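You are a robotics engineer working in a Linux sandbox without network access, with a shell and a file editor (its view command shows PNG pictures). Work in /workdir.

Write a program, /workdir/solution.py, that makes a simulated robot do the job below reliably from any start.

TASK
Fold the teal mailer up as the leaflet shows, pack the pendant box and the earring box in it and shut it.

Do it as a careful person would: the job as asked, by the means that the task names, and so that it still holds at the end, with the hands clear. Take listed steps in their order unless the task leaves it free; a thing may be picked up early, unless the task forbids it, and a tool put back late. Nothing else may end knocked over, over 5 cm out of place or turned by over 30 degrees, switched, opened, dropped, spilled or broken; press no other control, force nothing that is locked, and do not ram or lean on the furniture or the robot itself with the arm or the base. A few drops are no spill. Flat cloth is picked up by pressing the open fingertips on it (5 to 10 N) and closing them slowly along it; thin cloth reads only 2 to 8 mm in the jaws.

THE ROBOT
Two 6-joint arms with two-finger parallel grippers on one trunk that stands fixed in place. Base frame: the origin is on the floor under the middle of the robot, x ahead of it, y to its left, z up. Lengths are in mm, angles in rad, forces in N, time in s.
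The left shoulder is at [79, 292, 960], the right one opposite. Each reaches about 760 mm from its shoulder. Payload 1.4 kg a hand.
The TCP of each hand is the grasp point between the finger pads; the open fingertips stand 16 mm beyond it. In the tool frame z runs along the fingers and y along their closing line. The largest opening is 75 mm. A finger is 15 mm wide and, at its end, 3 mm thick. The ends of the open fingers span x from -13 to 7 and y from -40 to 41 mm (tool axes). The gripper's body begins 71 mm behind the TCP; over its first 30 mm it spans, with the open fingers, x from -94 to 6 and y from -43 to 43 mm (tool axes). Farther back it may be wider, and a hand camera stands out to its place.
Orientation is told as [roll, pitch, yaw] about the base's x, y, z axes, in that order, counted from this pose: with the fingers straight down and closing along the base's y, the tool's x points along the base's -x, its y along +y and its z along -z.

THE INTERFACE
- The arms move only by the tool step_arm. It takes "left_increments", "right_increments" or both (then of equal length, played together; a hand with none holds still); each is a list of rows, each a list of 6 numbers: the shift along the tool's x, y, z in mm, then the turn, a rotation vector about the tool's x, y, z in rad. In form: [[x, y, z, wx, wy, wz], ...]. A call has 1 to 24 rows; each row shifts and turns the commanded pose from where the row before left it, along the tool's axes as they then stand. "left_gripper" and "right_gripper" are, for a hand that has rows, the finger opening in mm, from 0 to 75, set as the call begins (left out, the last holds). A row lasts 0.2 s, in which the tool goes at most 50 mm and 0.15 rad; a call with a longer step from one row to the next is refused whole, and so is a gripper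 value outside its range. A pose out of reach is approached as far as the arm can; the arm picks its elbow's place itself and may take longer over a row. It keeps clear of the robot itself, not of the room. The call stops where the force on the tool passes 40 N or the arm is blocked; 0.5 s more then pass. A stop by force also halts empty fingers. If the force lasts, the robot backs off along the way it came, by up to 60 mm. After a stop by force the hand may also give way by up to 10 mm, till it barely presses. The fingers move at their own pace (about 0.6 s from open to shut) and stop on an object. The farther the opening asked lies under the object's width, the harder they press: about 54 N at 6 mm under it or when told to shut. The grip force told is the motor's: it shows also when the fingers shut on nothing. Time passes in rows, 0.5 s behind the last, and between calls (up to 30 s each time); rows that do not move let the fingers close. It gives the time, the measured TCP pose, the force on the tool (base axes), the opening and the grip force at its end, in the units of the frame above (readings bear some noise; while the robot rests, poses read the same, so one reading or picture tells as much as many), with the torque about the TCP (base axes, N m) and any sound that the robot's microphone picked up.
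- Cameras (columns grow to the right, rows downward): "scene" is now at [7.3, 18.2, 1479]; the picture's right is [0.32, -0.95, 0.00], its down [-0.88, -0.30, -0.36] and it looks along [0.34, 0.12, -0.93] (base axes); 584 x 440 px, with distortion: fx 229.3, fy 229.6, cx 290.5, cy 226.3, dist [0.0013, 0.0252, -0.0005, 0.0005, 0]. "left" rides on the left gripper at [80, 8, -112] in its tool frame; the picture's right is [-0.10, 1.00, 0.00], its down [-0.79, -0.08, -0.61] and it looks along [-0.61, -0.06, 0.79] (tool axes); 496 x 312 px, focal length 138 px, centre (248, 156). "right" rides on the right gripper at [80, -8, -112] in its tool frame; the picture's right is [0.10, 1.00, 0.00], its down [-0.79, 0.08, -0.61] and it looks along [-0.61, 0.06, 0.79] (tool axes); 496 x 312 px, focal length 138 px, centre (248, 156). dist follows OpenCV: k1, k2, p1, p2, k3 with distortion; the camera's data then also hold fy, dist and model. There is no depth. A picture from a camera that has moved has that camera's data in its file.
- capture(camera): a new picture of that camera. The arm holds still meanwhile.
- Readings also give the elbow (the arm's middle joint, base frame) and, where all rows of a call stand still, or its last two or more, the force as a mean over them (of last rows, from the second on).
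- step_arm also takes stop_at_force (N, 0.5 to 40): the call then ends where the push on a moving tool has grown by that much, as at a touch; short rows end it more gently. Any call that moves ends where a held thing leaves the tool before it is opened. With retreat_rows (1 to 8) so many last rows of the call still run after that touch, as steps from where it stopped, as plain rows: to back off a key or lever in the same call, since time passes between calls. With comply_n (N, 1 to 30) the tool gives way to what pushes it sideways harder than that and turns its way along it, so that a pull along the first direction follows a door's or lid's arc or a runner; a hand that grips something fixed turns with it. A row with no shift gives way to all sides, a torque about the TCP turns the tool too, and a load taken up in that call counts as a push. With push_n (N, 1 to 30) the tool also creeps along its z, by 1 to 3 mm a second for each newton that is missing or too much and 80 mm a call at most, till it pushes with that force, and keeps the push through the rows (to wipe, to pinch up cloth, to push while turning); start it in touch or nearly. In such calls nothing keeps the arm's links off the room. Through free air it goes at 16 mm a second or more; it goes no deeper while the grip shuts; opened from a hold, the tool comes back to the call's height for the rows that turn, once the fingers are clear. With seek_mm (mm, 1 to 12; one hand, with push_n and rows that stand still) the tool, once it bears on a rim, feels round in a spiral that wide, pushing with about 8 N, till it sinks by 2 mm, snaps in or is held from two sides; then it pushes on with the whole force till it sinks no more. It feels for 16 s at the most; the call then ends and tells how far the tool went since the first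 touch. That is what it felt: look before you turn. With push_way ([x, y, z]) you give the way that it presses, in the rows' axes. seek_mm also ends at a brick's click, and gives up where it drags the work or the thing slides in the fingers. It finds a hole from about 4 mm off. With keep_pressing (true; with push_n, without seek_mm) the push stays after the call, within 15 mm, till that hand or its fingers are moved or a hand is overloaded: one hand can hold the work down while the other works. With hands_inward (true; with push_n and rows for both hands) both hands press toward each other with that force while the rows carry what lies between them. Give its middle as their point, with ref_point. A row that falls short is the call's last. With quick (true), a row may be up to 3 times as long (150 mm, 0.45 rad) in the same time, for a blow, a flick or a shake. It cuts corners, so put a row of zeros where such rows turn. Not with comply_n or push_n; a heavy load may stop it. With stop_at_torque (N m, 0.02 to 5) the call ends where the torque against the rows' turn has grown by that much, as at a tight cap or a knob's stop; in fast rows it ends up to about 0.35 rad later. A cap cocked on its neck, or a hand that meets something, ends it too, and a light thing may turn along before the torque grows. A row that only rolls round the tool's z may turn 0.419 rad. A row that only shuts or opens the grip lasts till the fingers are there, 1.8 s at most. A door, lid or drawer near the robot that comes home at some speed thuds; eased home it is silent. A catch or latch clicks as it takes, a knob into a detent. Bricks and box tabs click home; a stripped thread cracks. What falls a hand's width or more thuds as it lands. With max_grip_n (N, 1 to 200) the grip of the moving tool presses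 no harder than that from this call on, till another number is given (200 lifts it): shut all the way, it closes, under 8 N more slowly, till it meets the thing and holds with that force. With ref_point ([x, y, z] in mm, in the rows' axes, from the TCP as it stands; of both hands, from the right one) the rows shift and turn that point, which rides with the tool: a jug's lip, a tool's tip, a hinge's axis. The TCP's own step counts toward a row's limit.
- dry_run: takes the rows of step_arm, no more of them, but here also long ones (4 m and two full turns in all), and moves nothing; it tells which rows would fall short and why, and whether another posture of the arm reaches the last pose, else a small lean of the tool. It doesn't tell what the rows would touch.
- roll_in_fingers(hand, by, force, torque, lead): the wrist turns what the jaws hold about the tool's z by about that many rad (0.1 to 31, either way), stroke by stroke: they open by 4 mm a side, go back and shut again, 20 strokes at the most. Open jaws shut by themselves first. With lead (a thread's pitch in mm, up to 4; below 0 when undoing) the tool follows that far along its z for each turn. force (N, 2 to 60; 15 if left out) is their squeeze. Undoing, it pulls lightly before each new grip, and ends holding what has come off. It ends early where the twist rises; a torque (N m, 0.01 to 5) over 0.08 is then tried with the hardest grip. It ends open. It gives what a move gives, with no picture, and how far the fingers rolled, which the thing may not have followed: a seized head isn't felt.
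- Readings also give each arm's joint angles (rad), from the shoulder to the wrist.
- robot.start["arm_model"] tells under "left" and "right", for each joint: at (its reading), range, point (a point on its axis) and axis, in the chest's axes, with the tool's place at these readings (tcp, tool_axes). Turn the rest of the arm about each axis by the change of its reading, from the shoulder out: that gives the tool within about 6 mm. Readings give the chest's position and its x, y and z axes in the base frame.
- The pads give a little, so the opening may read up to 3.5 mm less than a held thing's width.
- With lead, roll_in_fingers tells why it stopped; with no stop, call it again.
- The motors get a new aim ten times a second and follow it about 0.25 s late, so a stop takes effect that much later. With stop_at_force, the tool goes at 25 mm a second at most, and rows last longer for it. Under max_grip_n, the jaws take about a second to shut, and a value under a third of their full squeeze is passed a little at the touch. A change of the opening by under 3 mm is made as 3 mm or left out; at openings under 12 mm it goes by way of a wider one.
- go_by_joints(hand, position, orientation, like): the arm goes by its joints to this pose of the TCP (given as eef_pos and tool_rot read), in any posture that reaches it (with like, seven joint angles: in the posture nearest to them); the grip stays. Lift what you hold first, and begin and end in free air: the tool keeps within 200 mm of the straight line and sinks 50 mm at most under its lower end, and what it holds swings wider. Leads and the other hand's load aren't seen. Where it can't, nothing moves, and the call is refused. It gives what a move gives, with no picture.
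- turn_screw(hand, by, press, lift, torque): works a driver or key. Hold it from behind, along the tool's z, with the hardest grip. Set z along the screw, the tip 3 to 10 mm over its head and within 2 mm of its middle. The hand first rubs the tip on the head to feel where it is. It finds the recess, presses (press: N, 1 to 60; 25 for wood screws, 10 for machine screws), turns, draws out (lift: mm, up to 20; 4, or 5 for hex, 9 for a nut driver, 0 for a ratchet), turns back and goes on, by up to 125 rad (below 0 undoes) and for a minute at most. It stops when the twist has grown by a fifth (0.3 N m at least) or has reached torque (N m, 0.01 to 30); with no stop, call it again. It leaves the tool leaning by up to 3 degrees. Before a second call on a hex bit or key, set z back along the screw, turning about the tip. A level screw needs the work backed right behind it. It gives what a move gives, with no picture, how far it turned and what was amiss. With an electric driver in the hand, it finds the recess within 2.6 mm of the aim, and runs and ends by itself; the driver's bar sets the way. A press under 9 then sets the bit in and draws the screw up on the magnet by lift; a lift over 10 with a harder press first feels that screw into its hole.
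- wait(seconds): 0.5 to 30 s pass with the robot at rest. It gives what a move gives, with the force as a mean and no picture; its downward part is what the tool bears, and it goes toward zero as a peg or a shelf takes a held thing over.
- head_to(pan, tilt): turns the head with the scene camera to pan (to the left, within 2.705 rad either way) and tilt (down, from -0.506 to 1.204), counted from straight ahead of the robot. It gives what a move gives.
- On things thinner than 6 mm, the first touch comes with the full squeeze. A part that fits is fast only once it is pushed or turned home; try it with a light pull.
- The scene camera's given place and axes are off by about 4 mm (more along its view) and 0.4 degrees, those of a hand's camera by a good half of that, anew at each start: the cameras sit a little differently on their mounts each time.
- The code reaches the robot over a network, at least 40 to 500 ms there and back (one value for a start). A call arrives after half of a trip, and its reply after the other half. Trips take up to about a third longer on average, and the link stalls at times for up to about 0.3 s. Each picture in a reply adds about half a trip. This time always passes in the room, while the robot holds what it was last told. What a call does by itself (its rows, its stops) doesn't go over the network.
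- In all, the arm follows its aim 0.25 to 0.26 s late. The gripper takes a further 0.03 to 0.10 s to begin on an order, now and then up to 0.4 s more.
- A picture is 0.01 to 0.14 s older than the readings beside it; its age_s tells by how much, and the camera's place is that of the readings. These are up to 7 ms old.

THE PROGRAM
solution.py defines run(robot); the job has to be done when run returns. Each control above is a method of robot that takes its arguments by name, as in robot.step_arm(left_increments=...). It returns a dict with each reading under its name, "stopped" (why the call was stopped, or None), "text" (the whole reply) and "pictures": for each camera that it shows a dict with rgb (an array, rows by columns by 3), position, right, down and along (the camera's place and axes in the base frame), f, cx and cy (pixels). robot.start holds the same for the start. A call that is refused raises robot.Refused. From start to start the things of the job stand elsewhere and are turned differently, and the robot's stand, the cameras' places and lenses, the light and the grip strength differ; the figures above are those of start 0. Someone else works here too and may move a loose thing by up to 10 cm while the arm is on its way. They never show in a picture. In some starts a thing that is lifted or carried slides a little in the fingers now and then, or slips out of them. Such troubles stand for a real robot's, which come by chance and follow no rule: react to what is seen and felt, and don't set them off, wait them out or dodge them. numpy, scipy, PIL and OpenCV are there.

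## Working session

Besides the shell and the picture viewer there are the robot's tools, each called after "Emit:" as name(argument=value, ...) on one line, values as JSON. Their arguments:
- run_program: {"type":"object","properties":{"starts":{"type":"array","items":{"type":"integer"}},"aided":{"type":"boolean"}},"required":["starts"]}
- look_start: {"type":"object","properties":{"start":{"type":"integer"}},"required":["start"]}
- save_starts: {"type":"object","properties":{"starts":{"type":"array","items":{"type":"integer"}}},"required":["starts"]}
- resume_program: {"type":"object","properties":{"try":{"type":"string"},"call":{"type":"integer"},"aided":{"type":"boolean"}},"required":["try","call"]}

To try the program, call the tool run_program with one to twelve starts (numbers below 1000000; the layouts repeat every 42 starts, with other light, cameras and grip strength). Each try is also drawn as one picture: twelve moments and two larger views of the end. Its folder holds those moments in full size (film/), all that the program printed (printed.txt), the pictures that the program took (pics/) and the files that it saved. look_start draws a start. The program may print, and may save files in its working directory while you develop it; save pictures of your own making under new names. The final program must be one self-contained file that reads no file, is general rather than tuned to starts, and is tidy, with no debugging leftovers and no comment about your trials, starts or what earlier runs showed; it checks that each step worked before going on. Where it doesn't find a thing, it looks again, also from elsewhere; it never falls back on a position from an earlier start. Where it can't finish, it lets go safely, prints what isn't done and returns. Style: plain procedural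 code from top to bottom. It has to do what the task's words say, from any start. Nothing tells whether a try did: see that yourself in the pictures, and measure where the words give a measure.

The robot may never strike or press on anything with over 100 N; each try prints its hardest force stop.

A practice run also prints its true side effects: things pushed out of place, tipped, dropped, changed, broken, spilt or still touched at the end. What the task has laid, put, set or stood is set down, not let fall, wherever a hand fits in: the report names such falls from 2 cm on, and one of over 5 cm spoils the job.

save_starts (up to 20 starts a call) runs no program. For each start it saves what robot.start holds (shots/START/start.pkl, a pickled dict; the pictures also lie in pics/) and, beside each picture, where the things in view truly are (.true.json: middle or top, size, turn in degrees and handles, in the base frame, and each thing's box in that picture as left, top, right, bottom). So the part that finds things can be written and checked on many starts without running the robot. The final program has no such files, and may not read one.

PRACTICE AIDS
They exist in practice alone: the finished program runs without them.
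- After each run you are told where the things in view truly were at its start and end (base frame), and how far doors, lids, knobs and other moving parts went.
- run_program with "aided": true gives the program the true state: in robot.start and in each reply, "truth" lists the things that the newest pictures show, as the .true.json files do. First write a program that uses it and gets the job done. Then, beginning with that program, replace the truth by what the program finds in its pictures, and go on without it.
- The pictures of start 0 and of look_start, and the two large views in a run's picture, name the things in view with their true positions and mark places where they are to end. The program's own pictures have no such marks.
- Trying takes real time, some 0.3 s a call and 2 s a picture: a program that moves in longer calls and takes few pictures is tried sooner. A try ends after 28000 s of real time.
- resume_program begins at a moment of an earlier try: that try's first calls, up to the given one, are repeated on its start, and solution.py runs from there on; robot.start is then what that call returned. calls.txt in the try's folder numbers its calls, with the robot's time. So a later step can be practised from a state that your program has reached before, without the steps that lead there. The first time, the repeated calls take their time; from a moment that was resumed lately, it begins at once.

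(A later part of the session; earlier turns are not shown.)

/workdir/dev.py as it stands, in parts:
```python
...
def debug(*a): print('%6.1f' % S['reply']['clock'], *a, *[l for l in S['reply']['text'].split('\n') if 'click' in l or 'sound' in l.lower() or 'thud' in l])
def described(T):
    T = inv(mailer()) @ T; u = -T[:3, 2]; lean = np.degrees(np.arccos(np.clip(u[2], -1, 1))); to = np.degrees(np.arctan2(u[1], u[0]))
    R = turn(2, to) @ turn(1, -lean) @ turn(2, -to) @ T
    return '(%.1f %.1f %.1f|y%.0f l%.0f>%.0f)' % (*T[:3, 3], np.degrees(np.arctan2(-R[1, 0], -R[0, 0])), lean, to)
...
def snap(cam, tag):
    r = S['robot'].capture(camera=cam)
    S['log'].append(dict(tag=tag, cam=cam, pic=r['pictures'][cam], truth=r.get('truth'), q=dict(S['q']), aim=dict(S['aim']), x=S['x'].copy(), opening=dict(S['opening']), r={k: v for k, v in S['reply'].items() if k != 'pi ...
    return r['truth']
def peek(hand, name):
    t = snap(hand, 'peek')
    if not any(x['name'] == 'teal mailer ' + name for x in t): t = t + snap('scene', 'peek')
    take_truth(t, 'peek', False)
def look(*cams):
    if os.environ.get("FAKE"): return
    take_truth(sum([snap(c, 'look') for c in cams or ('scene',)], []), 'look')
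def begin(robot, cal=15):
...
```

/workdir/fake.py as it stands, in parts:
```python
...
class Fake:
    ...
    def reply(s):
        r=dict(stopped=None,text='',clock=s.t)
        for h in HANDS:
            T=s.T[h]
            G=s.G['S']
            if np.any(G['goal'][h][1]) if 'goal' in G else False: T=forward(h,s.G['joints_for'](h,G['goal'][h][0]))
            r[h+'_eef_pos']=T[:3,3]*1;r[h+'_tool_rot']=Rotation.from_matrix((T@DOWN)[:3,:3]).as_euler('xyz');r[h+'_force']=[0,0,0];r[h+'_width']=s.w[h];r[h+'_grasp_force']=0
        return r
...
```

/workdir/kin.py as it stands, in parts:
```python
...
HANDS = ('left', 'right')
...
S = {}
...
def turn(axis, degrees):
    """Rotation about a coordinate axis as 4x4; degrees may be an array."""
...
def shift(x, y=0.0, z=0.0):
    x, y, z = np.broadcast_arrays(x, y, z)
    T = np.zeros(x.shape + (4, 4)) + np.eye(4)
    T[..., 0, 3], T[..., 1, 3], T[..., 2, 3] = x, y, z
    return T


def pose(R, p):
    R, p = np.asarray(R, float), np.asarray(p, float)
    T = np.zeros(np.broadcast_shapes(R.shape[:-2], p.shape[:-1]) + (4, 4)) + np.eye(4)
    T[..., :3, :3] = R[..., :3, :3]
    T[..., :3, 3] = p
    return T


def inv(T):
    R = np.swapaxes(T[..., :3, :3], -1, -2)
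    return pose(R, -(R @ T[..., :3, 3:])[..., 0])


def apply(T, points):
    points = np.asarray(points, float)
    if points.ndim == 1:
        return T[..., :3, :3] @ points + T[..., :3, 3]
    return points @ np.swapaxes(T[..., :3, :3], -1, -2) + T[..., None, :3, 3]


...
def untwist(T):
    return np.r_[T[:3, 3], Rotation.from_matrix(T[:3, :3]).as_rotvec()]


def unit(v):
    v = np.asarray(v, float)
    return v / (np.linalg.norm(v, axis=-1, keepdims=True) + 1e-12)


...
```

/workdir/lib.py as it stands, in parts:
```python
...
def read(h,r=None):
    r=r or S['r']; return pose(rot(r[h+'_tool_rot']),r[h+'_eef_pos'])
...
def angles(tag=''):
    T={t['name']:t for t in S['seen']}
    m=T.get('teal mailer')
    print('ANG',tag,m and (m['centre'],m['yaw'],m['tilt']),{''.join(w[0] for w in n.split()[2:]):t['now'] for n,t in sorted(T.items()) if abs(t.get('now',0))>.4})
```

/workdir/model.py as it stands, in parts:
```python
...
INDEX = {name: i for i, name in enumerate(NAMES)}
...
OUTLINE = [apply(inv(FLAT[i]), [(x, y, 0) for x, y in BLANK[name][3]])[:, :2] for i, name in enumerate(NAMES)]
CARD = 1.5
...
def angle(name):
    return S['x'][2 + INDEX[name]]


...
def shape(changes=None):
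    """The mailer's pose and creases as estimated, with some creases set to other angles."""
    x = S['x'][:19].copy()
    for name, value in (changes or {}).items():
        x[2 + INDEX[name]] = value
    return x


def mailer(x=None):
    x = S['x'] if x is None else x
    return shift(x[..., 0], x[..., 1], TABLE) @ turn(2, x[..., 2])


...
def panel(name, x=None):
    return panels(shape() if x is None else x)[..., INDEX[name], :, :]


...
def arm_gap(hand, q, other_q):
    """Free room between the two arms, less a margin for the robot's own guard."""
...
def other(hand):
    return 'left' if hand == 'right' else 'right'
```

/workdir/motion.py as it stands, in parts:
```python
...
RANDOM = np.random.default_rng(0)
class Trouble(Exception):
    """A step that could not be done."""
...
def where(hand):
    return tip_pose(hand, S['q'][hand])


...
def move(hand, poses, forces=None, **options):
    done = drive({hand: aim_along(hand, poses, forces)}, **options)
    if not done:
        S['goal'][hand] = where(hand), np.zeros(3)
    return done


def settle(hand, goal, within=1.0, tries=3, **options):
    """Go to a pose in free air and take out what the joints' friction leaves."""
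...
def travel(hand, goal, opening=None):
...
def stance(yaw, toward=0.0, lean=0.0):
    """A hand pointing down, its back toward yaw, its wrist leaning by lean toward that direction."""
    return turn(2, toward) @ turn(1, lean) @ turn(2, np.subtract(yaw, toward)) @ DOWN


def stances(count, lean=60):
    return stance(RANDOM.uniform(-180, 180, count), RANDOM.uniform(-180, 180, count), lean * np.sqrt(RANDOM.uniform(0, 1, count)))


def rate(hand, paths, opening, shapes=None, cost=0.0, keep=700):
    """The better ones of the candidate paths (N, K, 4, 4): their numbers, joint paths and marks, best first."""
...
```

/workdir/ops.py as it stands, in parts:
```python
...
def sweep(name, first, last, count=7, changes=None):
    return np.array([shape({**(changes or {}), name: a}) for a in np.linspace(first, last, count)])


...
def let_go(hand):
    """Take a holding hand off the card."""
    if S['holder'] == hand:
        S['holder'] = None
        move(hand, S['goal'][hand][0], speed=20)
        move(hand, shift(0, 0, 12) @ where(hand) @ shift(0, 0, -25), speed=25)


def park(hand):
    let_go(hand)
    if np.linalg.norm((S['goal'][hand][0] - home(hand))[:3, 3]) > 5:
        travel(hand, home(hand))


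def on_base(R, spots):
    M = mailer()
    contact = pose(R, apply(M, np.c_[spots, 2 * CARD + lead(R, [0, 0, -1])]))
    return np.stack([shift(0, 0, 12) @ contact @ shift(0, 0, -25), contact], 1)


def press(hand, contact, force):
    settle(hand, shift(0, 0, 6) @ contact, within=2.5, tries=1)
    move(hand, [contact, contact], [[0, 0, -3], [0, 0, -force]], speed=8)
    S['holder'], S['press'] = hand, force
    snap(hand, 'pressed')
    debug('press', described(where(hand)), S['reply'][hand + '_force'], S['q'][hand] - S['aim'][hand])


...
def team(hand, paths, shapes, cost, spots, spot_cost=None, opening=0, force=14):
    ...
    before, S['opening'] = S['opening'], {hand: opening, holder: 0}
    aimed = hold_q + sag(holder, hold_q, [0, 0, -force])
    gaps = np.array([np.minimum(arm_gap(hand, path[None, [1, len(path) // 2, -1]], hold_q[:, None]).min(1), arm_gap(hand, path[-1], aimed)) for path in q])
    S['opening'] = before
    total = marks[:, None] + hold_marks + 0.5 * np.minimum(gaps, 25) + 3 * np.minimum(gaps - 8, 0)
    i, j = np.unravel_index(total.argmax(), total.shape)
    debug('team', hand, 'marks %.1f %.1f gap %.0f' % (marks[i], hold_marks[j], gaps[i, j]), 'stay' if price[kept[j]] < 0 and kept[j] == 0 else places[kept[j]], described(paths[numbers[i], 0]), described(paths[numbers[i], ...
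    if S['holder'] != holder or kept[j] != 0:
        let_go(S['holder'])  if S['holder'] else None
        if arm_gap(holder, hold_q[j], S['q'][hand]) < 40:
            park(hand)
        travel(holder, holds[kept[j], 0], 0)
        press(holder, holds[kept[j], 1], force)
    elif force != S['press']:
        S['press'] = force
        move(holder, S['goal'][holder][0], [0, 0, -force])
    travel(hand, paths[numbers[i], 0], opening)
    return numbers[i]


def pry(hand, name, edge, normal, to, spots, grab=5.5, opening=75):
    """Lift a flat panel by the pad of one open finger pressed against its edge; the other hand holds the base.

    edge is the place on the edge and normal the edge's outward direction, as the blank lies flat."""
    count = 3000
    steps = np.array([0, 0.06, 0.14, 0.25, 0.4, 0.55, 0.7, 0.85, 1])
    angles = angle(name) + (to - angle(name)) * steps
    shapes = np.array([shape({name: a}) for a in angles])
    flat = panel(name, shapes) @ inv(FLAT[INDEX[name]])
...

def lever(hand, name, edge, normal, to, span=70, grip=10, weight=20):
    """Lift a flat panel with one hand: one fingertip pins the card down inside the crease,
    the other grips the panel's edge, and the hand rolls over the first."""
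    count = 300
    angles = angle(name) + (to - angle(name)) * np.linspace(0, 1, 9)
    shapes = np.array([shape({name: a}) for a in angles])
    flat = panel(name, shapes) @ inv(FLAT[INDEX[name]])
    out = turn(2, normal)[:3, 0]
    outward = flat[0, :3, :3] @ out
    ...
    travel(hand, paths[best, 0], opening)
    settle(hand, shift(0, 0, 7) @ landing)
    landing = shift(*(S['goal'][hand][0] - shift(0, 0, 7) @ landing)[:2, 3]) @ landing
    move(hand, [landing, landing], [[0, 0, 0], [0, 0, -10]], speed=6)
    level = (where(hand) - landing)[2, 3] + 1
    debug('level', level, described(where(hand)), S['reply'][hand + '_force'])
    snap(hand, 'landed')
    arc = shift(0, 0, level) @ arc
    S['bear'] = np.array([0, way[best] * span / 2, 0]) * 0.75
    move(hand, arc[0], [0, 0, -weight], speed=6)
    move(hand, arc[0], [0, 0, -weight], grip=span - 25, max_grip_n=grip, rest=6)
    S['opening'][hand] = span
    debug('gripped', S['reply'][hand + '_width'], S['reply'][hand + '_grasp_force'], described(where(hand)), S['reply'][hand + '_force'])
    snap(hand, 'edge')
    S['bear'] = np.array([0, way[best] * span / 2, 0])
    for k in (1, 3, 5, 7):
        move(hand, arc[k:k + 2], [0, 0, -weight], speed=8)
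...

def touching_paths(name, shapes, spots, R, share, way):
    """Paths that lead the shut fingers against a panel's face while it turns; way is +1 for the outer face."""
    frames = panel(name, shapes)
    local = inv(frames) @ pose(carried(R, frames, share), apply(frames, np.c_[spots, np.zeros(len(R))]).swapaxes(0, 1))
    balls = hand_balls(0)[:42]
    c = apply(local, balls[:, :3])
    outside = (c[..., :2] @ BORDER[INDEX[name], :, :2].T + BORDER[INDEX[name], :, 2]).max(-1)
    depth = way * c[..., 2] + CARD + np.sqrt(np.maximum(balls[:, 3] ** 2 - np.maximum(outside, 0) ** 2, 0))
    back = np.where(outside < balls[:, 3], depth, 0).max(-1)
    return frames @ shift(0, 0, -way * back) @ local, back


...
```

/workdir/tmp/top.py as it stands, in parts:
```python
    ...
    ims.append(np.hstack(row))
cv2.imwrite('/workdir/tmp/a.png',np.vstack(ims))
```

```bash
cd /workdir && cp ops.py old/ops_pry.py && python3 - <<'E'
import re
s=open('ops.py').read()
a=s.index('def pry(');b=s.index('def lever(')
s=s[:a]+s[b:]
s+='''

def clear_of(hand, q):
    """Send the other hand home if it stands in the way of these joint angles."""
    if S['holder']:
        let_go(S['holder'])
    if arm_gap(hand, q, S['q'][other(hand)]).min() < 30:
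        park(other(hand))


def drag(hand, by, weight=8):
    """Slide the flat blank over the table under the shut fingers."""
    holds = on_base(stances(300, 15), RANDOM.uniform(-20, 20, (300, 2)))
    paths = np.concatenate([holds, shift(*by) @ holds[:, 1:]], 1)
    numbers, q, marks = rate(hand, paths, 0, cost=30 * (1 + holds[:, 1, 2, 2]))
    above, first, last = paths[numbers[0]]
    clear_of(hand, q[0])
    travel(hand, above, 0)
    press(hand, first, weight)
    pull = np.r_[0.4 * weight * unit(by), -weight]
    move(hand, [first, last], pull, speed=10)
    debug('dragged', described(where(hand)), described(last), S['reply'][hand + '_force'])
    S['x'][:2] += by
    S['goal'][hand] = where(hand), pull
    let_go(hand)


def grasps(name, spots, tilt, way):
    """Hand poses in a panel's frame: the fingers lie on its faces and point to its crease, tilted within its plane."""
    return shift(spots[:, 0], spots[:, 1]) @ turn(2, tilt) @ turn(1, -90) @ turn(2, 90 * way)


def pinch(hands, name, to, region, most_skew=25, tilts=30):
    """Take a raised panel by its faces so that it can be turned to an angle; the fingers may begin steeper than it."""
    count = 1500
    first = angle(name)
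    reach = OUTLINE[INDEX[name]][:, 0].max()
    best = None
    for skew in np.arange(0, most_skew + 1, 8):
        spots, tilt = RANDOM.uniform(*region, (count, 2)), RANDOM.uniform(-tilts, tilts, count)
        if name == 'front wall':
            spots[:, 1] *= RANDOM.choice([-1, 1], count)
        held = grasps(name, spots, tilt, RANDOM.choice([-1, 1], count))
        shapes = sweep(name, first + skew, to, 6)
        frames = panel(name, shapes)
        arc = frames @ held[:, None]
        middle = (reach + spots[:, 0].mean()) / 2
        across = frames[0, :3, 2] * [1, 1, 0]
        slide = across * (frames[0, :3, 2] @ (apply(panel(name), [middle, 0, 0]) - frames[0, :3, 3])) / (across @ across)
        opening = 26 + 2 * (reach - middle) * np.sin(np.radians(skew)) + 0.4 * skew
        start = shift(*slide) @ arc[:, 0]
        shapes[:, :2] += slide[:2]
        approach = np.stack([start @ shift(0, 0, -45), start @ shift(0, 0, -20), start], 1)
        for hand in hands:
            numbers, q, marks = rate(hand, shift(*slide) @ arc, 3, shapes, 0.05 * np.abs(tilt) + 0.15 * skew, 150)
            if len(numbers):
                some, near, more = rate(hand, approach[numbers], opening, None, 14 - marks, 60)
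                if len(some) and (best is None or more[0] > best[0]):
                    best = more[0], hand, approach[numbers[some[0]]], opening, shapes[0], np.vstack([near[0], q[some[0]]]), skew
    if best is None or best[0] < -10:
        raise Trouble('no hand can take the ' + name)
    mark, hand, approach, opening, closed, q, skew = best
    debug('pinch', hand, name, 'mark %.1f skew %d opening %.0f' % (mark, skew, opening), described(approach[-1]))
    clear_of(hand, q)
    travel(hand, approach[0], opening)
    settle(hand, approach[1], within=2, tries=1)
    settle(hand, approach[2], within=2, tries=1)
    peek(hand, name)
    move(hand, S['goal'][hand][0], grip=0, max_grip_n=40, rest=5)
    debug('pinched', S['reply'][hand + '_width'], S['reply'][hand + '_grasp_force'], described(where(hand)), S['reply'][hand + '_force'])
    peek(hand, name)
    S['opening'][hand] = 3
    S['x'][:19] = closed
    S['grasp'] = inv(panel(name)) @ approach[2]
    return hand


def bend(hand, name, to, weight=3):
    """Turn the pinched panel about its crease, which stays on the table."""
    arc = panel(name, sweep(name, angle(name), to, 6)) @ S['grasp']
    move(hand, arc[1:], [0, 0, -weight], speed=12)
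    S['x'][2 + INDEX[name]] = to
    for _ in range(3):
        miss = np.degrees(untwist(inv(arc[-1] @ inv(S['grasp'])) @ where(hand) @ inv(S['grasp']))[4])
        debug('bend', to, 'miss', miss, described(where(hand)), described(arc[-1]), S['reply'][hand + '_force'])
        break
    peek(hand, name)


def release(hand, opening=26):
    move(hand, S['goal'][hand][0], grip=opening, max_grip_n=200, rest=2)
    move(hand, S['goal'][hand][0] @ shift(0, 0, -45), speed=25)
'''
s=s.replace("""    let_go(S['holder']) if S['holder'] else None
    if arm_gap(hand, q[0], S['q'][other(hand)]).min() < 30:
        park(other(hand))
""","    clear_of(hand, q[0])\n")
open('ops.py','w').write(s)
E
cat > x1.py <<'E'
from dev import *
def job(robot):
    begin(robot)
    drag('left', np.array([-60, 10.]))
    look('left', 'scene')
    lever('left', 'front wall', (-55, -114), -90, 65, span=69, grip=12, weight=24)
    look('left', 'scene')
    if angle('front wall') < 20: return
    hand = pinch(HANDS, 'front wall', 114, ((30, 28), (40, 75)))
    for a in (90, 105, 114):
        bend(hand, 'front wall', a)
        bend(hand, 'front wall', a - 24)
        move(hand, S['goal'][hand][0], grip=30, rest=3); peek(hand, 'front wall')
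        move(hand, S['goal'][hand][0], grip=0, rest=5); S['opening'][hand] = 3
    release(hand)
    look(hand, 'scene')
E
./mk.sh kin.py model.py motion.py ops.py dev.py x1.py && python3 fake.py 15 | grep -v TRUTH
```

```text
   5.5 press (-16.2 -14.3 3.1|y-21 l2>-127) [0, 0, 0] [ 0.  -0.5 -0.2  1.4 -1.9 -0. ]
   7.8 dragged (-40.9 -69.9 3.1|y-21 l2>-127) (-40.9 -69.9 3.1|y-21 l2>-127) [0, 0, 0]
Traceback (most recent call last):
  File "solution.py", line 790, in run
    try: job(robot)
         ~~~^^^^^^^
  File "solution.py", line 798, in job
    lever('left', 'front wall', (-55, -114), -90, 65, span=69, grip=12, weight=24)
    ~~~~~^^^^^^^^^^^^^^^^^^^^^^^^^^^^^^^^^^^^^^^^^^^^^^^^^^^^^^^^^^^^^^^^^^^^^^^^^
  File "solution.py", line 578, in lever
    raise Trouble('the %s hand cannot reach the %s' % (hand, name))
Trouble: the left hand cannot reach the front wall
calls 6 cpu 0
```

```bash
cd /workdir && python3 - <<'E'
s=open('ops.py').read()
a=s.index('def lever(');b=s.index("    clear_of(hand, q[0])\n    travel(hand, paths[best, 0], opening)")
s=s[:a]+'''def lever(hand, span=69, grip=12, weight=24):
    """Lift the flat front wall with one hand: one fingertip pins the base down inside the crease,
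    the other grips the wall's edge, and the hand rolls over the first."""
    name, count, opening = 'front wall', 900, 75
    for to in range(70, 40, -5):
        angles = angle(name) + (to - angle(name)) * np.linspace(0, 1, 9)
        shapes = np.array([shape({name: a}) for a in angles])
        line = apply(inv(mailer()) @ panel(name, shapes), [62.5, 0, -CARD]) - [0, span - 114, 2 * CARD]
        width = np.linalg.norm(line, axis=1)
        roll = np.degrees(np.arctan2(line[:, 2], -line[:, 1]))
        way, pitch = RANDOM.choice([-1, 1], count), RANDOM.uniform(-1, 1, (2, count)) * [[6], [30]]
        along = RANDOM.choice([-1, 1], count) * RANDOM.uniform(24, 76, count)
        pitches = pitch[0, :, None] + (pitch[1] - pitch[0])[:, None] * np.linspace(0, 1, 9) ** 2
        R = turn(2, -90) @ turn(1, -roll) @ turn(0, pitches) @ stance(90 * way)[:, None]
        arc = mailer() @ shift(along[:, None], span - 114, 2 * CARD + 6 * np.abs(np.sin(np.radians(pitches)))) @ pose(R, line / 2)
        landing = shift(*(-2 * mailer()[:3, 1])) @ arc[:, 0]
        paths = np.concatenate([(shift(0, 0, 25) @ landing)[:, None], arc], 1)
        numbers, q, marks = rate(hand, paths, opening, shapes[[0, *range(9)]], 0.2 * np.abs(pitch[0]) + 0.1 * np.abs(pitch[1]), 100)
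        if len(numbers) and marks[0] > 4:
            break
    else:
        raise Trouble('the %s hand cannot reach the %s' % (hand, name))
    best = numbers[0]
    arc, landing = arc[best], landing[best]
    debug('lever', hand, to, 'mark', marks[0], described(arc[0]), described(arc[-1]))
'''+s[b:]
s=s.replace("S['bear'] = np.array([0, way[best] * span / 2, 0]) * 0.75","S['bear'] = np.array([0, way[best] * span / 2, 0]) * 0.55")
open('ops.py','w').write(s)
E
sed -i "s/lever('left', 'front wall'.*/lever('left')/" x1.py; ./mk.sh kin.py model.py motion.py ops.py dev.py x1.py && python3 fake.py 15 | grep -v TRUTH
```

```text
   5.5 press (-16.2 -14.3 3.1|y-21 l2>-127) [0, 0, 0] [ 0.  -0.5 -0.2  1.4 -1.9 -0. ]
   7.8 dragged (-40.9 -69.9 3.1|y-21 l2>-127) (-40.9 -69.9 3.1|y-21 l2>-127) [0, 0, 0]
   9.8 lever left 65 mark 6.861875189888854 (26.6 -79.5 1.6|y0 l3>-62) (26.6 -62.1 33.2|y17 l62>124)
  13.7 level 1.0000000000001137 (26.6 -81.5 1.6|y0 l3>-62) [0, 0, 0]
  17.3 gripped 44.0 0 (26.6 -79.5 2.6|y0 l3>-62) [0, 0, 0]
  18.8 arc 16.25 68.48612601597566 44.0 (26.6 -78.5 11.3|y0 l12>93) (26.6 -78.5 11.3|y0 l12>93) [0, 0, 0]
  20.3 arc 32.5 67.46691394325713 44.0 (26.6 -75.0 20.1|y2 l28>104) (26.6 -75.0 20.1|y2 l28>104) [0, 0, 0]
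  21.8 arc 48.75 66.0709954766862 44.0 (26.6 -69.4 27.9|y6 l45>113) (26.6 -69.4 27.9|y6 l45>113) [0, 0, 0]
  23.3 arc 65.0 64.38959086389657 44.0 (26.6 -62.1 34.2|y17 l62>124) (26.6 -62.1 34.2|y17 l62>124) [0, 0, 0]
  27.8 pinch left front wall mark 6.9 skew 24 opening 47 (35.1 -90.2 37.7|y-1 l25>-96)
  35.0 pinched 0.0 0 (35.1 -90.2 37.7|y-1 l25>-96) [0, 0, 0]
  36.5 bend 90 miss 5.075735581551507e-15 (35.1 -51.5 41.5|y-0 l3>-180) (35.1 -51.5 41.5|y-0 l3>-180) [0, 0, 0]
  38.0 bend 66 miss -2.201810857418218e-14 (35.1 -67.8 38.0|y-1 l24>-97) (35.1 -67.8 38.0|y-1 l24>-97) [0, 0, 0]
  43.3 bend 105 miss 1.8806270958508352e-14 (35.1 -41.2 40.1|y0 l15>100) (35.1 -41.2 40.1|y0 l15>100) [0, 0, 0]
  44.8 bend 81 miss -2.1969434575357908e-14 (35.1 -57.8 41.0|y-0 l9>-107) (35.1 -57.8 41.0|y-0 l9>-107) [0, 0, 0]
  49.9 bend 114 miss 1.6678838119100603e-14 (35.1 -35.2 38.0|y1 l24>97) (35.1 -35.2 38.0|y1 l24>97) [0, 0, 0]
  51.4 bend 90 miss 5.075735581551507e-15 (35.1 -51.5 41.5|y-0 l3>-180) (35.1 -51.5 41.5|y-0 l3>-180) [0, 0, 0]
calls 36 cpu 2
```

Emit:
run_program(starts=[15], aided=true)

```text
start 15: the program ran to its end; ended at 35 s after 33 calls; force stops 0; side effects: parcel is still touched; picture: runs/025_start15/film.png
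truly, at the start (base frame, mm): teal mailer middle [446.0, 45.0, 741.0], turned -75.0 degrees; pendant box middle [646.0, -106.0, 762.0], turned -159.0 degrees; teal mailer inside top [450.0, 46.0, 743.0], turned -75.0 degrees; earring box middle [674.0, -192.0, 761.0], turned -159.0 degrees; teal mailer left inner wall middle [398.0, 233.0, 741.0], turned to -0.0 degrees (shut 90.0, open 0.0); mailer leaflet middle [601.0, 436.0, 873.0], turned -47.0 degrees; teal mailer left wall top middle [406.0, 200.0, 741.0], turned to -0.0 degrees (shut 90.0, open 0.0); teal mailer left outer wall middle [415.0, 166.0, 741.0], turned to -0.0 degrees (shut 90.0, open 0.0); teal mailer left front ear middle [339.0, 133.0, 741.0], turned to -0.0 degrees (shut 90.0, open 0.0); teal mailer left back ear middle [497.0, 175.0, 741.0], turned to 0.0 degrees (shut 90.0, open 0.0)
truly, at the end (base frame, mm): teal mailer middle [450.0, 76.0, 748.0], turned -67.0 degrees; pendant box middle [646.0, -106.0, 762.0], turned -159.0 degrees; teal mailer inside top [454.0, 78.0, 749.0], turned -67.0 degrees; earring box middle [674.0, -192.0, 761.0], turned -159.0 degrees; teal mailer left front ear middle [332.0, 148.0, 762.0], turned to 0.0 degrees (shut 90.0, open 0.0); teal mailer left outer wall middle [401.0, 191.0, 748.0], turned to 0.1 degrees (shut 90.0, open 0.0); teal mailer front wall middle [376.0, 44.0, 763.0], turned to 16.0 degrees (shut 90.0, open 0.0); teal mailer left wall top middle [387.0, 223.0, 748.0], turned to -0.0 degrees (shut 90.0, open 0.0); teal mailer left inner wall middle [373.0, 254.0, 748.0], turned to -0.0 degrees (shut 90.0, open 0.0); teal mailer left back ear middle [480.0, 212.0, 743.0], turned to 0.0 degrees (shut 90.0, open 0.0); teal mailer back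 wall middle [526.0, 109.0, 743.0], turned to 2.7 degrees (shut 90.0, open 0.0); teal mailer right front ear middle [421.0, -58.0, 762.0], turned to 0.0 degrees (shut 90.0, open 0.0); teal mailer right outer wall middle [499.0, -39.0, 748.0], turned to -0.0 degrees (shut 90.0, open 0.0); teal mailer left lid wing middle [559.0, 238.0, 742.0], turned to 0.0 degrees (shut 90.0, open 0.0); teal mailer lid middle [601.0, 141.0, 741.0], turned to 1.9 degrees (shut 90.0, open 0.0); teal mailer right back ear middle [569.0, 5.0, 743.0], turned to 0.1 degrees (shut 90.0, open 0.0)
truly, parts that move: teal mailer left inner wall turns from 90 (shut) to 0 (open) degrees: -0 at the start, -0 to -0 on the way, -0 at the end; teal mailer left wall top turns from 90 (shut) to 0 (open) degrees: -0 at the start, -0 to -0 on the way, -0 at the end; teal mailer left outer wall turns from 90 (shut) to 0 (open) degrees: -0 at the start, -0 to 0.2 on the way, 0.1 at the end; teal mailer left front ear turns from 90 (shut) to 0 (open) degrees: -0 at the start, -0 to -0 on the way, 0 at the end; teal mailer left back ear turns from 90 (shut) to 0 (open) degrees: 0 at the start, 0 to 0 on the way, 0 at the end; teal mailer front wall turns from 90 (shut) to 0 (open) degrees: 0 at the start, 0 to 42.4 on the way, 16 at the end; teal mailer back wall turns from 90 (shut) to 0 (open) degrees: -0 at the start, -0 to 2.7 on the way, 2.7 at the end; teal mailer right outer wall turns from 90 (shut) to 0 (open) degrees: -0 at the start, -0 to 0.3 on the way, -0 at the end
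```

```bash
cd /workdir && cat $(ls -d runs/* | tail -1)/out.txt
```

```text
   0.0 TRUTH  ([446.0, 45.0, 741.0], -75.0, 0)  ?fw,bw,l,tf,llw,rfe,rbe,row,rwt,riw,rlw
   6.1 press (-14.1 -16.2 3.1|y-21 l2>-153) [1.5, -1.4, 9.2] [-0.  -0.6 -0.1  1.2 -1.1 -0.2]
   8.3 dragged (-37.7 -67.6 2.9|y-22 l2>-148) (-40.9 -69.9 3.1|y-21 l2>-127) [6.8, -1.2, 9.1]
  10.3 TRUTH look ([405.0, 53.0, 742.0], -76.0, 0)  ?tf,llw,riw,rlw
  10.3 lever left 60 mark 8.936753020249565 (-75.2 -79.5 1.6|y-0 l2>-99) (-75.2 -64.5 31.7|y14 l58>123)
  16.0 level 1.1488605988703284 (-73.3 -82.0 1.7|y-0 l2>-116) [0.1, 0.3, 7.4]
  24.1 gripped 70.6 8.9 (-72.7 -82.5 0.8|y-0 l2>-129) [-2.6, 2.5, 20.2]
  26.1 arc 15.075 68.54334358235732 67.8 (-73.2 -79.8 8.7|y1 l12>103) (-75.2 -78.6 11.0|y0 l11>101) [-4.9, 2.7, 19.6]
  26.1 TRUTH peek ([406.0, 53.0, 741.0], -75.0, 0) fw 14.4 ?l,tf,riw,rlw
  28.1 arc 30.05 67.64657469577129 65.8 (-73.4 -74.7 16.3|y3 l25>108) (-75.2 -75.7 19.1|y2 l26>107) [-7.6, 1.6, 21.3]
  28.1 TRUTH peek ([407.0, 54.0, 741.0], -74.0, 0) fw 29.1 ?tf,rwt,riw,rlw
  29.6 arc 45.025 66.41993941415626 62.1 (-74.5 -69.7 21.6|y7 l40>114) (-75.2 -70.9 26.6|y6 l41>114) [-8.7, -1.7, 20.3]
  29.6 TRUTH peek ([407.0, 54.0, 741.0], -74.0, 0) fw 42.4 ?tf,rwt,riw,rlw
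stopped: stopped in row 2 (left hand): the held thing left the tool; the commanded pose is now the measured one []
  31.0 arc 60.0 64.9307918646016 45.1 (-75.0 -64.1 19.7|y7 l43>116) (-75.2 -64.5 32.9|y14 l58>123) [1.1, -0.9, 3.7]
  31.0 TRUTH peek ([412.0, 56.0, 742.0], -73.0, 0) fw 16.0 ?tf,rwt,riw,rlw
  34.9 TRUTH look ([450.0, 76.0, 748.0], -67.0, 5) fw 16.0 bw 2.7 l 1.8 ?tf,rwt,riw,rlw
```

```bash
cd /workdir && cat > crop.py <<'E'
import sys,cv2,numpy as np
# crop.py cols scale x0 y0 x1 y1 files
cols=int(sys.argv[1]);sc=float(sys.argv[2]);x0,y0,x1,y1=map(int,sys.argv[3:7]);ims=[]
for f in sys.argv[7:]:
    i=cv2.imread(f)[y0:y1,x0:x1];i=(255*(i/255.)**.7).astype(np.uint8);i=cv2.resize(i,None,fx=sc,fy=sc,interpolation=cv2.INTER_CUBIC)
    cv2.putText(i,f.split('/')[-1][:-4],(3,14),0,.5,(0,255,255),1);ims.append(i)
while len(ims)%cols: ims.append(ims[0]*0)
cv2.imwrite('/workdir/tmp/a.png',np.vstack([np.hstack(ims[k:k+cols]) for k in range(0,len(ims),cols)]))
E
ls runs/025_start15/pics/*left.png; python3 crop.py 3 3.5 185 115 325 205 $(ls runs/025_start15/pics/*left.png | sed -n '4,9p')
```

```text
runs/025_start15/pics/000_left.png
runs/025_start15/pics/006_left.png
runs/025_start15/pics/011_left.png
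runs/025_start15/pics/020_left.png
runs/025_start15/pics/024_left.png
runs/025_start15/pics/026_left.png
runs/025_start15/pics/028_left.png
runs/025_start15/pics/031_left.png
runs/025_start15/pics/033_left.png
runs/025_start15/pics/038_left.png
```

View /workdir/tmp/a.png

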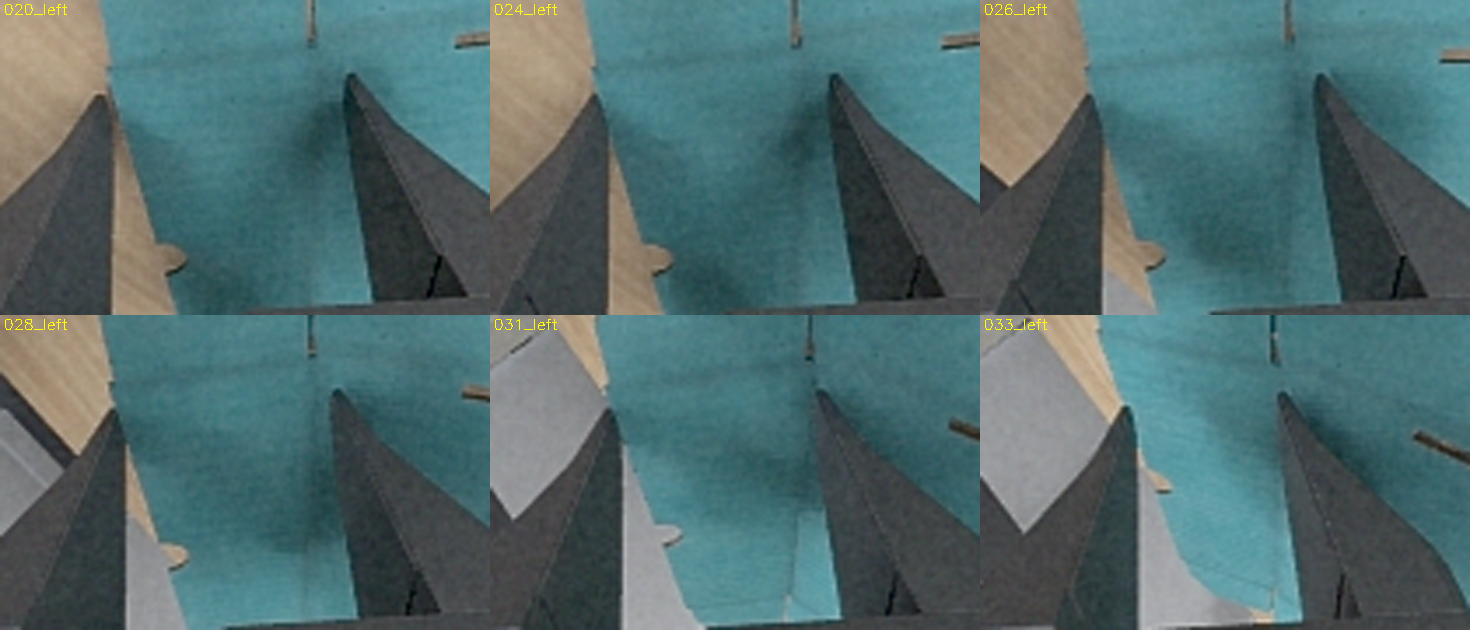

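```bash
cd /workdir && python3 - <<'E'
s=open('ops.py').read()
a=s.index('def lever(');b=s.index("def touching_paths")
s=s[:a]+'''def lever(hand, grip=10, weight=22):
    """Lift the flat front wall with one hand: one fingertip pins the base down inside the crease,
    the other grips the wall's edge, and the hand rolls over the first."""
    name, count, span = 'front wall', 900, 74
    for to in range(75, 40, -5):
        shapes = sweep(name, angle(name), to, 9)
        line = apply(inv(mailer()) @ panel(name, shapes), [62.5, 0, -CARD]) - [0, span - 114, 2 * CARD]
        roll = np.degrees(np.arctan2(line[:, 2], -line[:, 1]))
        way, pitch = RANDOM.choice([-1, 1], count), RANDOM.uniform(-1, 1, (2, count)) * [[4], [30]]
        along = RANDOM.choice([-1, 1], count) * RANDOM.uniform(24, 76, count)
        pitches = pitch[0, :, None] + (pitch[1] - pitch[0])[:, None] * np.linspace(0, 1, 9) ** 2
        R = turn(2, -90) @ turn(1, -roll) @ turn(0, pitches) @ stance(90 * way)[:, None]
        arc = mailer() @ shift(along[:, None], span - 114, 2 * CARD + 6 * np.abs(np.sin(np.radians(pitches)))) @ pose(R, line / 2)
        outer = shift(0, -way * span / 2, 0)
        touch = arc[:, 0] @ outer @ turn(0, 4 * way) @ inv(outer)
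        landing = shift(*(-7 * mailer()[:3, 1])) @ touch
        paths = np.concatenate([(shift(0, 0, 25) @ landing)[:, None], landing[:, None], arc], 1)
        numbers, q, marks = rate(hand, paths, 75, shapes[[0, 0, *range(9)]], 0.2 * np.abs(pitch[0]) + 0.1 * np.abs(pitch[1]), 100)
        if len(numbers) and marks[0] > 4:
            break
    else:
        raise Trouble('the %s hand cannot reach the %s' % (hand, name))
    best = numbers[0]
    arc, landing, touch = arc[best], landing[best], touch[best]
    debug('lever', hand, to, 'mark', marks[0], described(arc[0]), described(landing), described(arc[-1]))
    clear_of(hand, q[0])
    travel(hand, paths[best, 0], 75)
    settle(hand, shift(0, 0, 7) @ landing, within=2, tries=1)
    S['bear'] = outer[best, :3, 3]
    inward = mailer()[:3, 1]
    move(hand, [landing, landing, shift(*(4 * inward)) @ touch], [[0, 0, 0], [0, 0, -5], inward * 3 - [0, 0, 4]], speed=5)
    off = (where(hand) - touch)[:3, 3]
    debug('touch', off, described(where(hand)), S['reply'][hand + '_force'])
    snap(hand, 'landed')
    arc = shift(*(off + [0, 0, 0.5])) @ arc
    S['bear'] = -0.6 * outer[best, :3, 3]
    move(hand, arc[0], [0, 0, -weight], speed=6)
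    move(hand, arc[0], [0, 0, -weight], grip=50, max_grip_n=grip, rest=2)
    debug('gripped', S['reply'][hand + '_width'], S['reply'][hand + '_grasp_force'], described(where(hand)), S['reply'][hand + '_force'])
    S['bear'] = -outer[best, :3, 3]
    move(hand, arc[1:], [0, 0, -weight], speed=9)
    debug('rolled', S['reply'][hand + '_width'], described(where(hand)), described(arc[-1]), S['reply'][hand + '_force'])
    peek(hand, name)
    S['bear'] = np.zeros(3)
    here = where(hand)
    move(hand, [here, shift(0, 0, 15) @ here @ shift(0, 0, -30)], grip=75, max_grip_n=200, speed=12)
    S['x'][2 + INDEX[name]] = to - 26


'''+s[b:]
open('ops.py','w').write(s)
E
./mk.sh kin.py model.py motion.py ops.py dev.py x1.py && python3 fake.py 15 | grep -v TRUTH | head -8
```

```text
   5.5 press (-16.2 -14.3 3.1|y-21 l2>-127) [0, 0, 0] [ 0.  -0.5 -0.2  1.4 -1.9 -0. ]
   7.8 dragged (-40.9 -69.9 3.1|y-21 l2>-127) (-40.9 -69.9 3.1|y-21 l2>-127) [0, 0, 0]
   9.8 lever left 65 mark 9.757883498450363 (-75.2 -77.0 1.5|y-0 l2>-96) (-75.2 -84.0 -1.1|y-0 l2>98) (-75.2 -59.6 33.0|y14 l59>123)
  14.3 touch [3.9 1.  0. ] (-75.2 -73.0 -1.1|y-0 l2>98) [0, 0, 0]
  17.5 gripped 50.0 0 (-75.2 -73.0 2.0|y-0 l2>-96) [0, 0, 0]
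  20.8 rolled 50.0 (-75.2 -55.6 33.5|y14 l59>123) (-75.2 -55.6 33.5|y14 l59>123) [0, 0, 0]
  23.7 pinch left front wall mark 6.4 skew 24 opening 47 (40.3 -91.9 37.0|y-2 l28>-107)
  31.1 pinched 0.0 0 (40.3 -91.9 37.0|y-2 l28>-107) [0, 0, 0]
```

```bash
cd /workdir && sed -i 's/turn(0, 4 \* way)/turn(0, -4 * way)/' ops.py && ./mk.sh kin.py model.py motion.py ops.py dev.py x1.py && python3 fake.py 15 | grep -v TRUTH | sed -n 3,4p
```

```text
   9.8 lever left 65 mark 9.757883498450363 (-75.2 -77.0 1.5|y-0 l2>-96) (-75.2 -84.2 4.1|y0 l6>-92) (-75.2 -59.6 33.0|y14 l59>123)
  14.3 touch [ 3.9  1.  -0. ] (-75.2 -73.2 4.1|y0 l6>-92) [0, 0, 0]
```

Emit:
run_program(starts=[15], aided=true)

```text
start 15: the program ran to its end; ended at 29 s after 22 calls; force stops 0; side effects: none; picture: runs/026_start15/film.png
truly, at the start (base frame, mm): teal mailer middle [446.0, 45.0, 741.0], turned -75.0 degrees; pendant box middle [646.0, -106.0, 762.0], turned -159.0 degrees; teal mailer inside top [450.0, 46.0, 743.0], turned -75.0 degrees; earring box middle [674.0, -192.0, 761.0], turned -159.0 degrees; teal mailer left inner wall middle [398.0, 233.0, 741.0], turned to -0.0 degrees (shut 90.0, open 0.0); mailer leaflet middle [601.0, 436.0, 873.0], turned -47.0 degrees; teal mailer left wall top middle [406.0, 200.0, 741.0], turned to -0.0 degrees (shut 90.0, open 0.0); teal mailer left outer wall middle [415.0, 166.0, 741.0], turned to -0.0 degrees (shut 90.0, open 0.0); teal mailer left front ear middle [339.0, 133.0, 741.0], turned to -0.0 degrees (shut 90.0, open 0.0); teal mailer left back ear middle [497.0, 175.0, 741.0], turned to 0.0 degrees (shut 90.0, open 0.0)
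truly, at the end (base frame, mm): teal mailer middle [447.0, 67.0, 742.0], turned -76.0 degrees; pendant box middle [646.0, -106.0, 762.0], turned -159.0 degrees; teal mailer inside top [451.0, 68.0, 743.0], turned -76.0 degrees; earring box middle [674.0, -192.0, 761.0], turned -159.0 degrees; teal mailer front wall middle [366.0, 46.0, 742.0], turned to 0.3 degrees (shut 90.0, open 0.0); teal mailer left front ear middle [340.0, 156.0, 742.0], turned to 0.0 degrees (shut 90.0, open 0.0); teal mailer left outer wall middle [416.0, 188.0, 742.0], turned to 0.0 degrees (shut 90.0, open 0.0); teal mailer left wall top middle [407.0, 222.0, 742.0], turned to -0.0 degrees (shut 90.0, open 0.0); teal mailer back wall middle [527.0, 87.0, 741.0], turned to 0.1 degrees (shut 90.0, open 0.0); teal mailer left back ear middle [498.0, 196.0, 742.0], turned to 0.0 degrees (shut 90.0, open 0.0); teal mailer left inner wall middle [399.0, 254.0, 742.0], turned to -0.0 degrees (shut 90.0, open 0.0); teal mailer right front ear middle [395.0, -62.0, 742.0], turned to 0.1 degrees (shut 90.0, open 0.0); teal mailer right outer wall middle [477.0, -55.0, 742.0], turned to 0.0 degrees (shut 90.0, open 0.0); teal mailer right back ear middle [553.0, -22.0, 742.0], turned to 0.1 degrees (shut 90.0, open 0.0); teal mailer right wall top middle [486.0, -88.0, 742.0], turned to -0.0 degrees (shut 90.0, open 0.0); teal mailer lid middle [606.0, 107.0, 742.0], turned to 0.4 degrees (shut 90.0, open 0.0)
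truly, parts that move: teal mailer left inner wall turns from 90 (shut) to 0 (open) degrees: -0 at the start, -0 to -0 on the way, -0 at the end; teal mailer left wall top turns from 90 (shut) to 0 (open) degrees: -0 at the start, -0 to -0 on the way, -0 at the end; teal mailer left outer wall turns from 90 (shut) to 0 (open) degrees: -0 at the start, -0 to 0.8 on the way, 0 at the end; teal mailer left front ear turns from 90 (shut) to 0 (open) degrees: -0 at the start, -0 to -0 on the way, 0 at the end; teal mailer left back ear turns from 90 (shut) to 0 (open) degrees: 0 at the start, 0 to 0 on the way, 0 at the end; teal mailer front wall turns from 90 (shut) to 0 (open) degrees: 0 at the start, 0 to 0.3 on the way, 0.3 at the end; teal mailer back wall turns from 90 (shut) to 0 (open) degrees: -0 at the start, -0 to 0.1 on the way, 0.1 at the end; teal mailer right outer wall turns from 90 (shut) to 0 (open) degrees: -0 at the start, -0 to 0.3 on the way, 0 at the end
```

```bash
cd /workdir && cat $(ls -d runs/* | tail -1)/out.txt
```

```text
   0.0 TRUTH  ([446.0, 45.0, 741.0], -75.0, 0)  ?fw,bw,l,tf,llw,rfe,rbe,row,rwt,riw,rlw
   6.1 press (-14.3 -16.2 2.9|y-21 l2>-156) [0.0, 0.9, 6.0] [ 0.1 -0.6 -0.   1.1 -1.  -0.1]
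   8.3 dragged (-37.6 -67.9 3.2|y-22 l2>-150) (-40.9 -69.9 3.1|y-21 l2>-127) [5.2, -0.5, 8.6]
  10.3 TRUTH look ([405.0, 53.0, 741.0], -76.0, 0)  ?tf,llw,riw,rlw
  10.3 lever left 65 mark 6.708853369919305 (-34.7 -77.0 1.8|y0 l3>-40) (-34.6 -84.2 4.4|y-0 l7>-67) (-34.7 -59.6 33.2|y15 l59>125)
  15.6 touch [ 3.8 -0.5  1.2] (-33.2 -73.6 5.6|y0 l7>-69) [-4.4, 1.3, 7.2]
  23.5 gripped 73.0 10.5 (-31.3 -76.4 1.1|y-0 l2>-28) [-3.7, 3.8, 19.3]
  26.7 rolled 48.8 (-34.0 -45.4 20.4|y12 l55>125) (-33.3 -56.0 34.9|y15 l59>125) [-5.7, -0.6, 22.5]
  26.7 TRUTH peek ([412.0, 53.0, 741.0], -75.0, 0) low 0.8 ?tf,llw,riw,rlw
  29.2 TRUTH look ([447.0, 67.0, 742.0], -76.0, 0)  ?tf,llw,riw,rlw
```

```bash
cd /workdir && sed -n 8,30p runs/026_start15/calls.txt | cut -c1-200; cat tmp/tp.py; python3 crop.py 2 4 175 105 335 205 $(ls runs/026_start15/pics/*left.png | sed -n '4,7p')
```

```text
8 10.3 s step_arm
9 10.3 s capture
10 10.4 s capture
11 11.9 s step_arm
12 12.7 s step_arm
13 13.5 s step_arm
14 15.6 s step_arm
15 15.7 s capture
16 17.5 s step_arm
17 23.5 s step_arm
18 26.7 s step_arm
19 26.8 s capture
20 29.2 s step_arm
21 29.2 s capture
22 29.3 s capture
import sys,pickle; sys.path.insert(0,'/workdir')
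from dev import *
import fit0
L=pickle.load(open(sys.argv[1]+'/log.pkl','rb'))
for e in L:
    h=e['cam']
    if h=='scene': continue
    S['x']=e['x'].copy();M=mailer();p=e['pic']
    K=inv(reading(e['r'],h))@fit0.camT(p)
    T=tip_pose(h,e['q'][h]);C0=inv(M)@T@shift(0,0,-TIP)@K
    C,n,res=fit0.fit(p,C0)
    T1=M@C@inv(K)@shift(0,0,TIP)
    print(e['tag'],h,n,round(res,2),'model',described(T),'seen',described(T1),'d',(inv(M)@T1)[:3,3]-(inv(M)@T)[:3,3],np.degrees(untwist(inv(T)@T1)[3:]),'dq',(joints_for(h,T1)-e['q'][h]),'sag',e['q'][h]-e['aim'][h])
```

View /workdir/tmp/a.png

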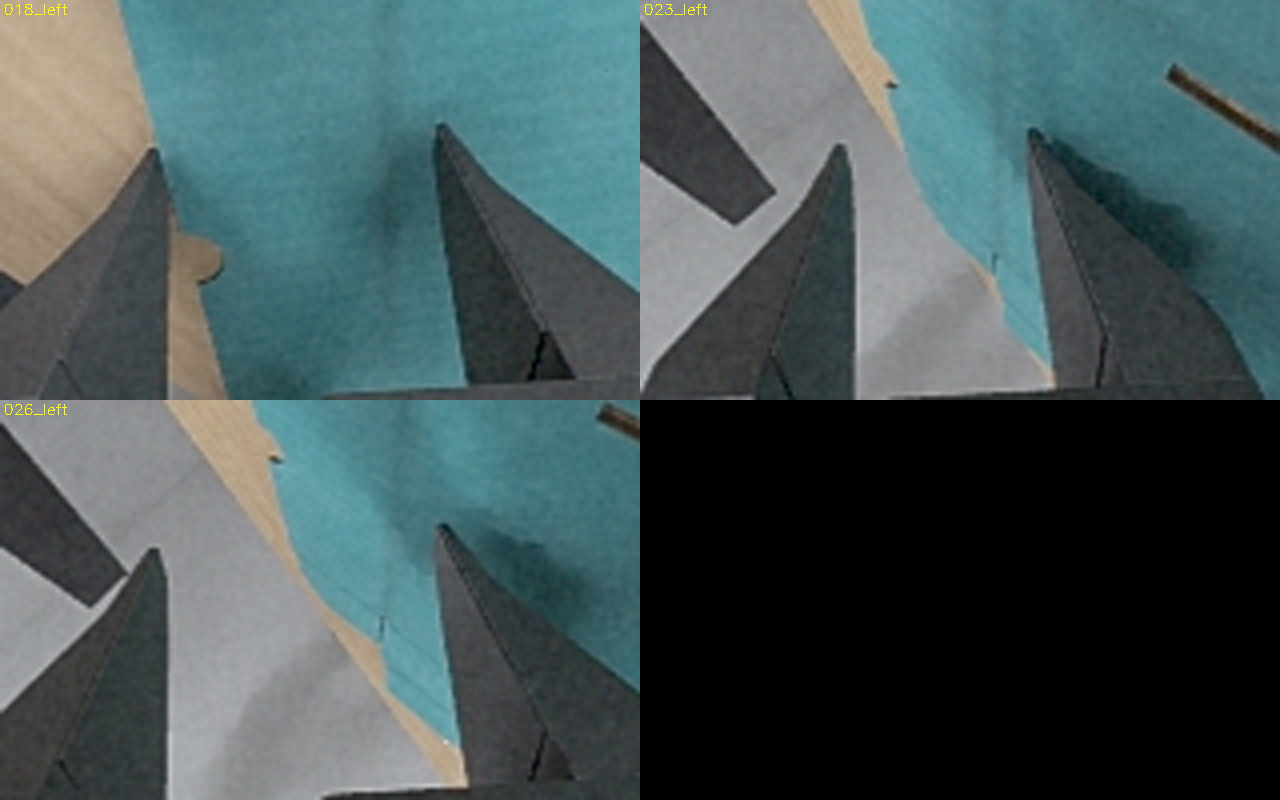

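```bash
cd /workdir && cat > x2.py <<'E'
from dev import *
def attempt(hand, along, way, share, speed, grip, weight, slide=True):
    name, span = 'front wall', 74
    shapes = sweep(name, 0, 18, 5)
    line = apply(inv(mailer()) @ panel(name, shapes), [62.5, 0, -CARD]) - [0, span - 114, 2 * CARD]
    roll = np.degrees(np.arctan2(line[:, 2], -line[:, 1]))
    arc = mailer() @ shift(along, span - 114, 2 * CARD) @ pose(turn(2, -90) @ turn(1, -roll) @ stance(90 * way), line / 2)
    outer = shift(0, -way * span / 2, 0)
    touch = arc[0] @ outer @ turn(0, -4 * way) @ inv(outer)
    inward = mailer()[:3, 1]
    landing = shift(*(-7 * inward)) @ touch
    debug('ATTEMPT', along, way, 'share', share, 'speed', speed, 'grip', grip, 'weight', weight)
    travel(hand, shift(0, 0, 25) @ landing, 75)
    settle(hand, shift(0, 0, 7) @ landing, within=2, tries=1)
    S['bear'] = outer[:3, 3]
    move(hand, [landing, landing, shift(*(4 * inward)) @ touch], [[0, 0, 0], [0, 0, -5], inward * 3 - [0, 0, 4]], speed=5)
    off = (where(hand) - touch)[:3, 3]
    debug('touch', off, described(where(hand)), S['reply'][hand + '_force'])
    snap(hand, 'landed')
    arc = shift(*(off * [1, 1, 0])) @ arc
    S['bear'] = -share * outer[:3, 3]
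    move(hand, arc[0], [0, 0, -weight], speed=6)
    snap(hand, 'pressed')
    move(hand, arc[0], [0, 0, -weight], grip=50, max_grip_n=grip, rest=2)
    debug('gripped', S['reply'][hand + '_width'], S['reply'][hand + '_grasp_force'], described(where(hand)), S['reply'][hand + '_force'], S['reply'][hand + '_ft_torque'])
    snap(hand, 'gripped')
    S['bear'] = -outer[:3, 3]
    move(hand, arc[1:], [0, 0, -weight], speed=speed)
    debug('rolled', S['reply'][hand + '_width'], S['reply'][hand + '_grasp_force'], described(where(hand)), described(arc[-1]), S['reply'][hand + '_force'])
    peek(hand, name)
    S['bear'] = np.zeros(3)
    move(hand, shift(0, 0, 25) @ where(hand), speed=12)
    move(hand, S['goal'][hand][0], grip=75, max_grip_n=200)
    look(hand)
def job(robot):
    begin(robot)
    for a in ((-35, 1, 0.2, 9, 10, 22), (-35, 1, 0.2, 3, 10, 22), (-70, 1, 0.0, 9, 15, 26), (-35, 1, 0.4, 9, 15, 26), (-35, -1, 0.2, 6, 10, 22)):
        try: attempt('left', *a)
        except Trouble as e: print(e)
E
./mk.sh kin.py model.py motion.py ops.py dev.py x2.py && python3 fake.py 15 | grep -v TRUTH | grep -i "touch\|room\|way"
```

```text
   6.1 touch [3.9 1.  0. ] (-35.0 -73.2 4.1|y0 l6>-90) [0, 0, 0]
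```

```bash
cd /workdir && python3 fake.py 15 | tail -8
```

```text
  File "solution.py", line 825, in job
    try: attempt('left', *a)
         ~~~~~~~^^^^^^^^^^^^
  File "solution.py", line 812, in attempt
    debug('gripped', S['reply'][hand + '_width'], S['reply'][hand + '_grasp_force'], described(where(hand)), S['reply'][hand + '_force'], S['reply'][hand + '_ft_torque'])
                                                                                                                                          ~~~~~~~~~~^^^^^^^^^^^^^^^^^^^^^
KeyError: 'left_ft_torque'
calls 5 cpu 0
```

```bash
cd /workdir && sed -i "s/r\[h+'_grasp_force'\]=0/r[h+'_grasp_force']=0;r[h+'_ft_torque']=[0,0,0]/" fake.py && python3 fake.py 15 | grep -v TRUTH | grep -i "touch\|room\|way\|Error"
```

```text
   6.1 touch [3.9 1.  0. ] (-35.0 -73.2 4.1|y0 l6>-90) [0, 0, 0]
  17.9 touch [3.9 1.  0. ] (-35.0 -73.2 4.1|y0 l6>-90) [0, 0, 0]
  31.9 touch [3.9 1.  0. ] (-70.0 -73.2 4.1|y0 l6>-90) [0, 0, 0]
  44.3 touch [3.9 1.  0. ] (-35.0 -73.2 4.1|y0 l6>-90) [0, 0, 0]
no room for the left hand at its goal
```

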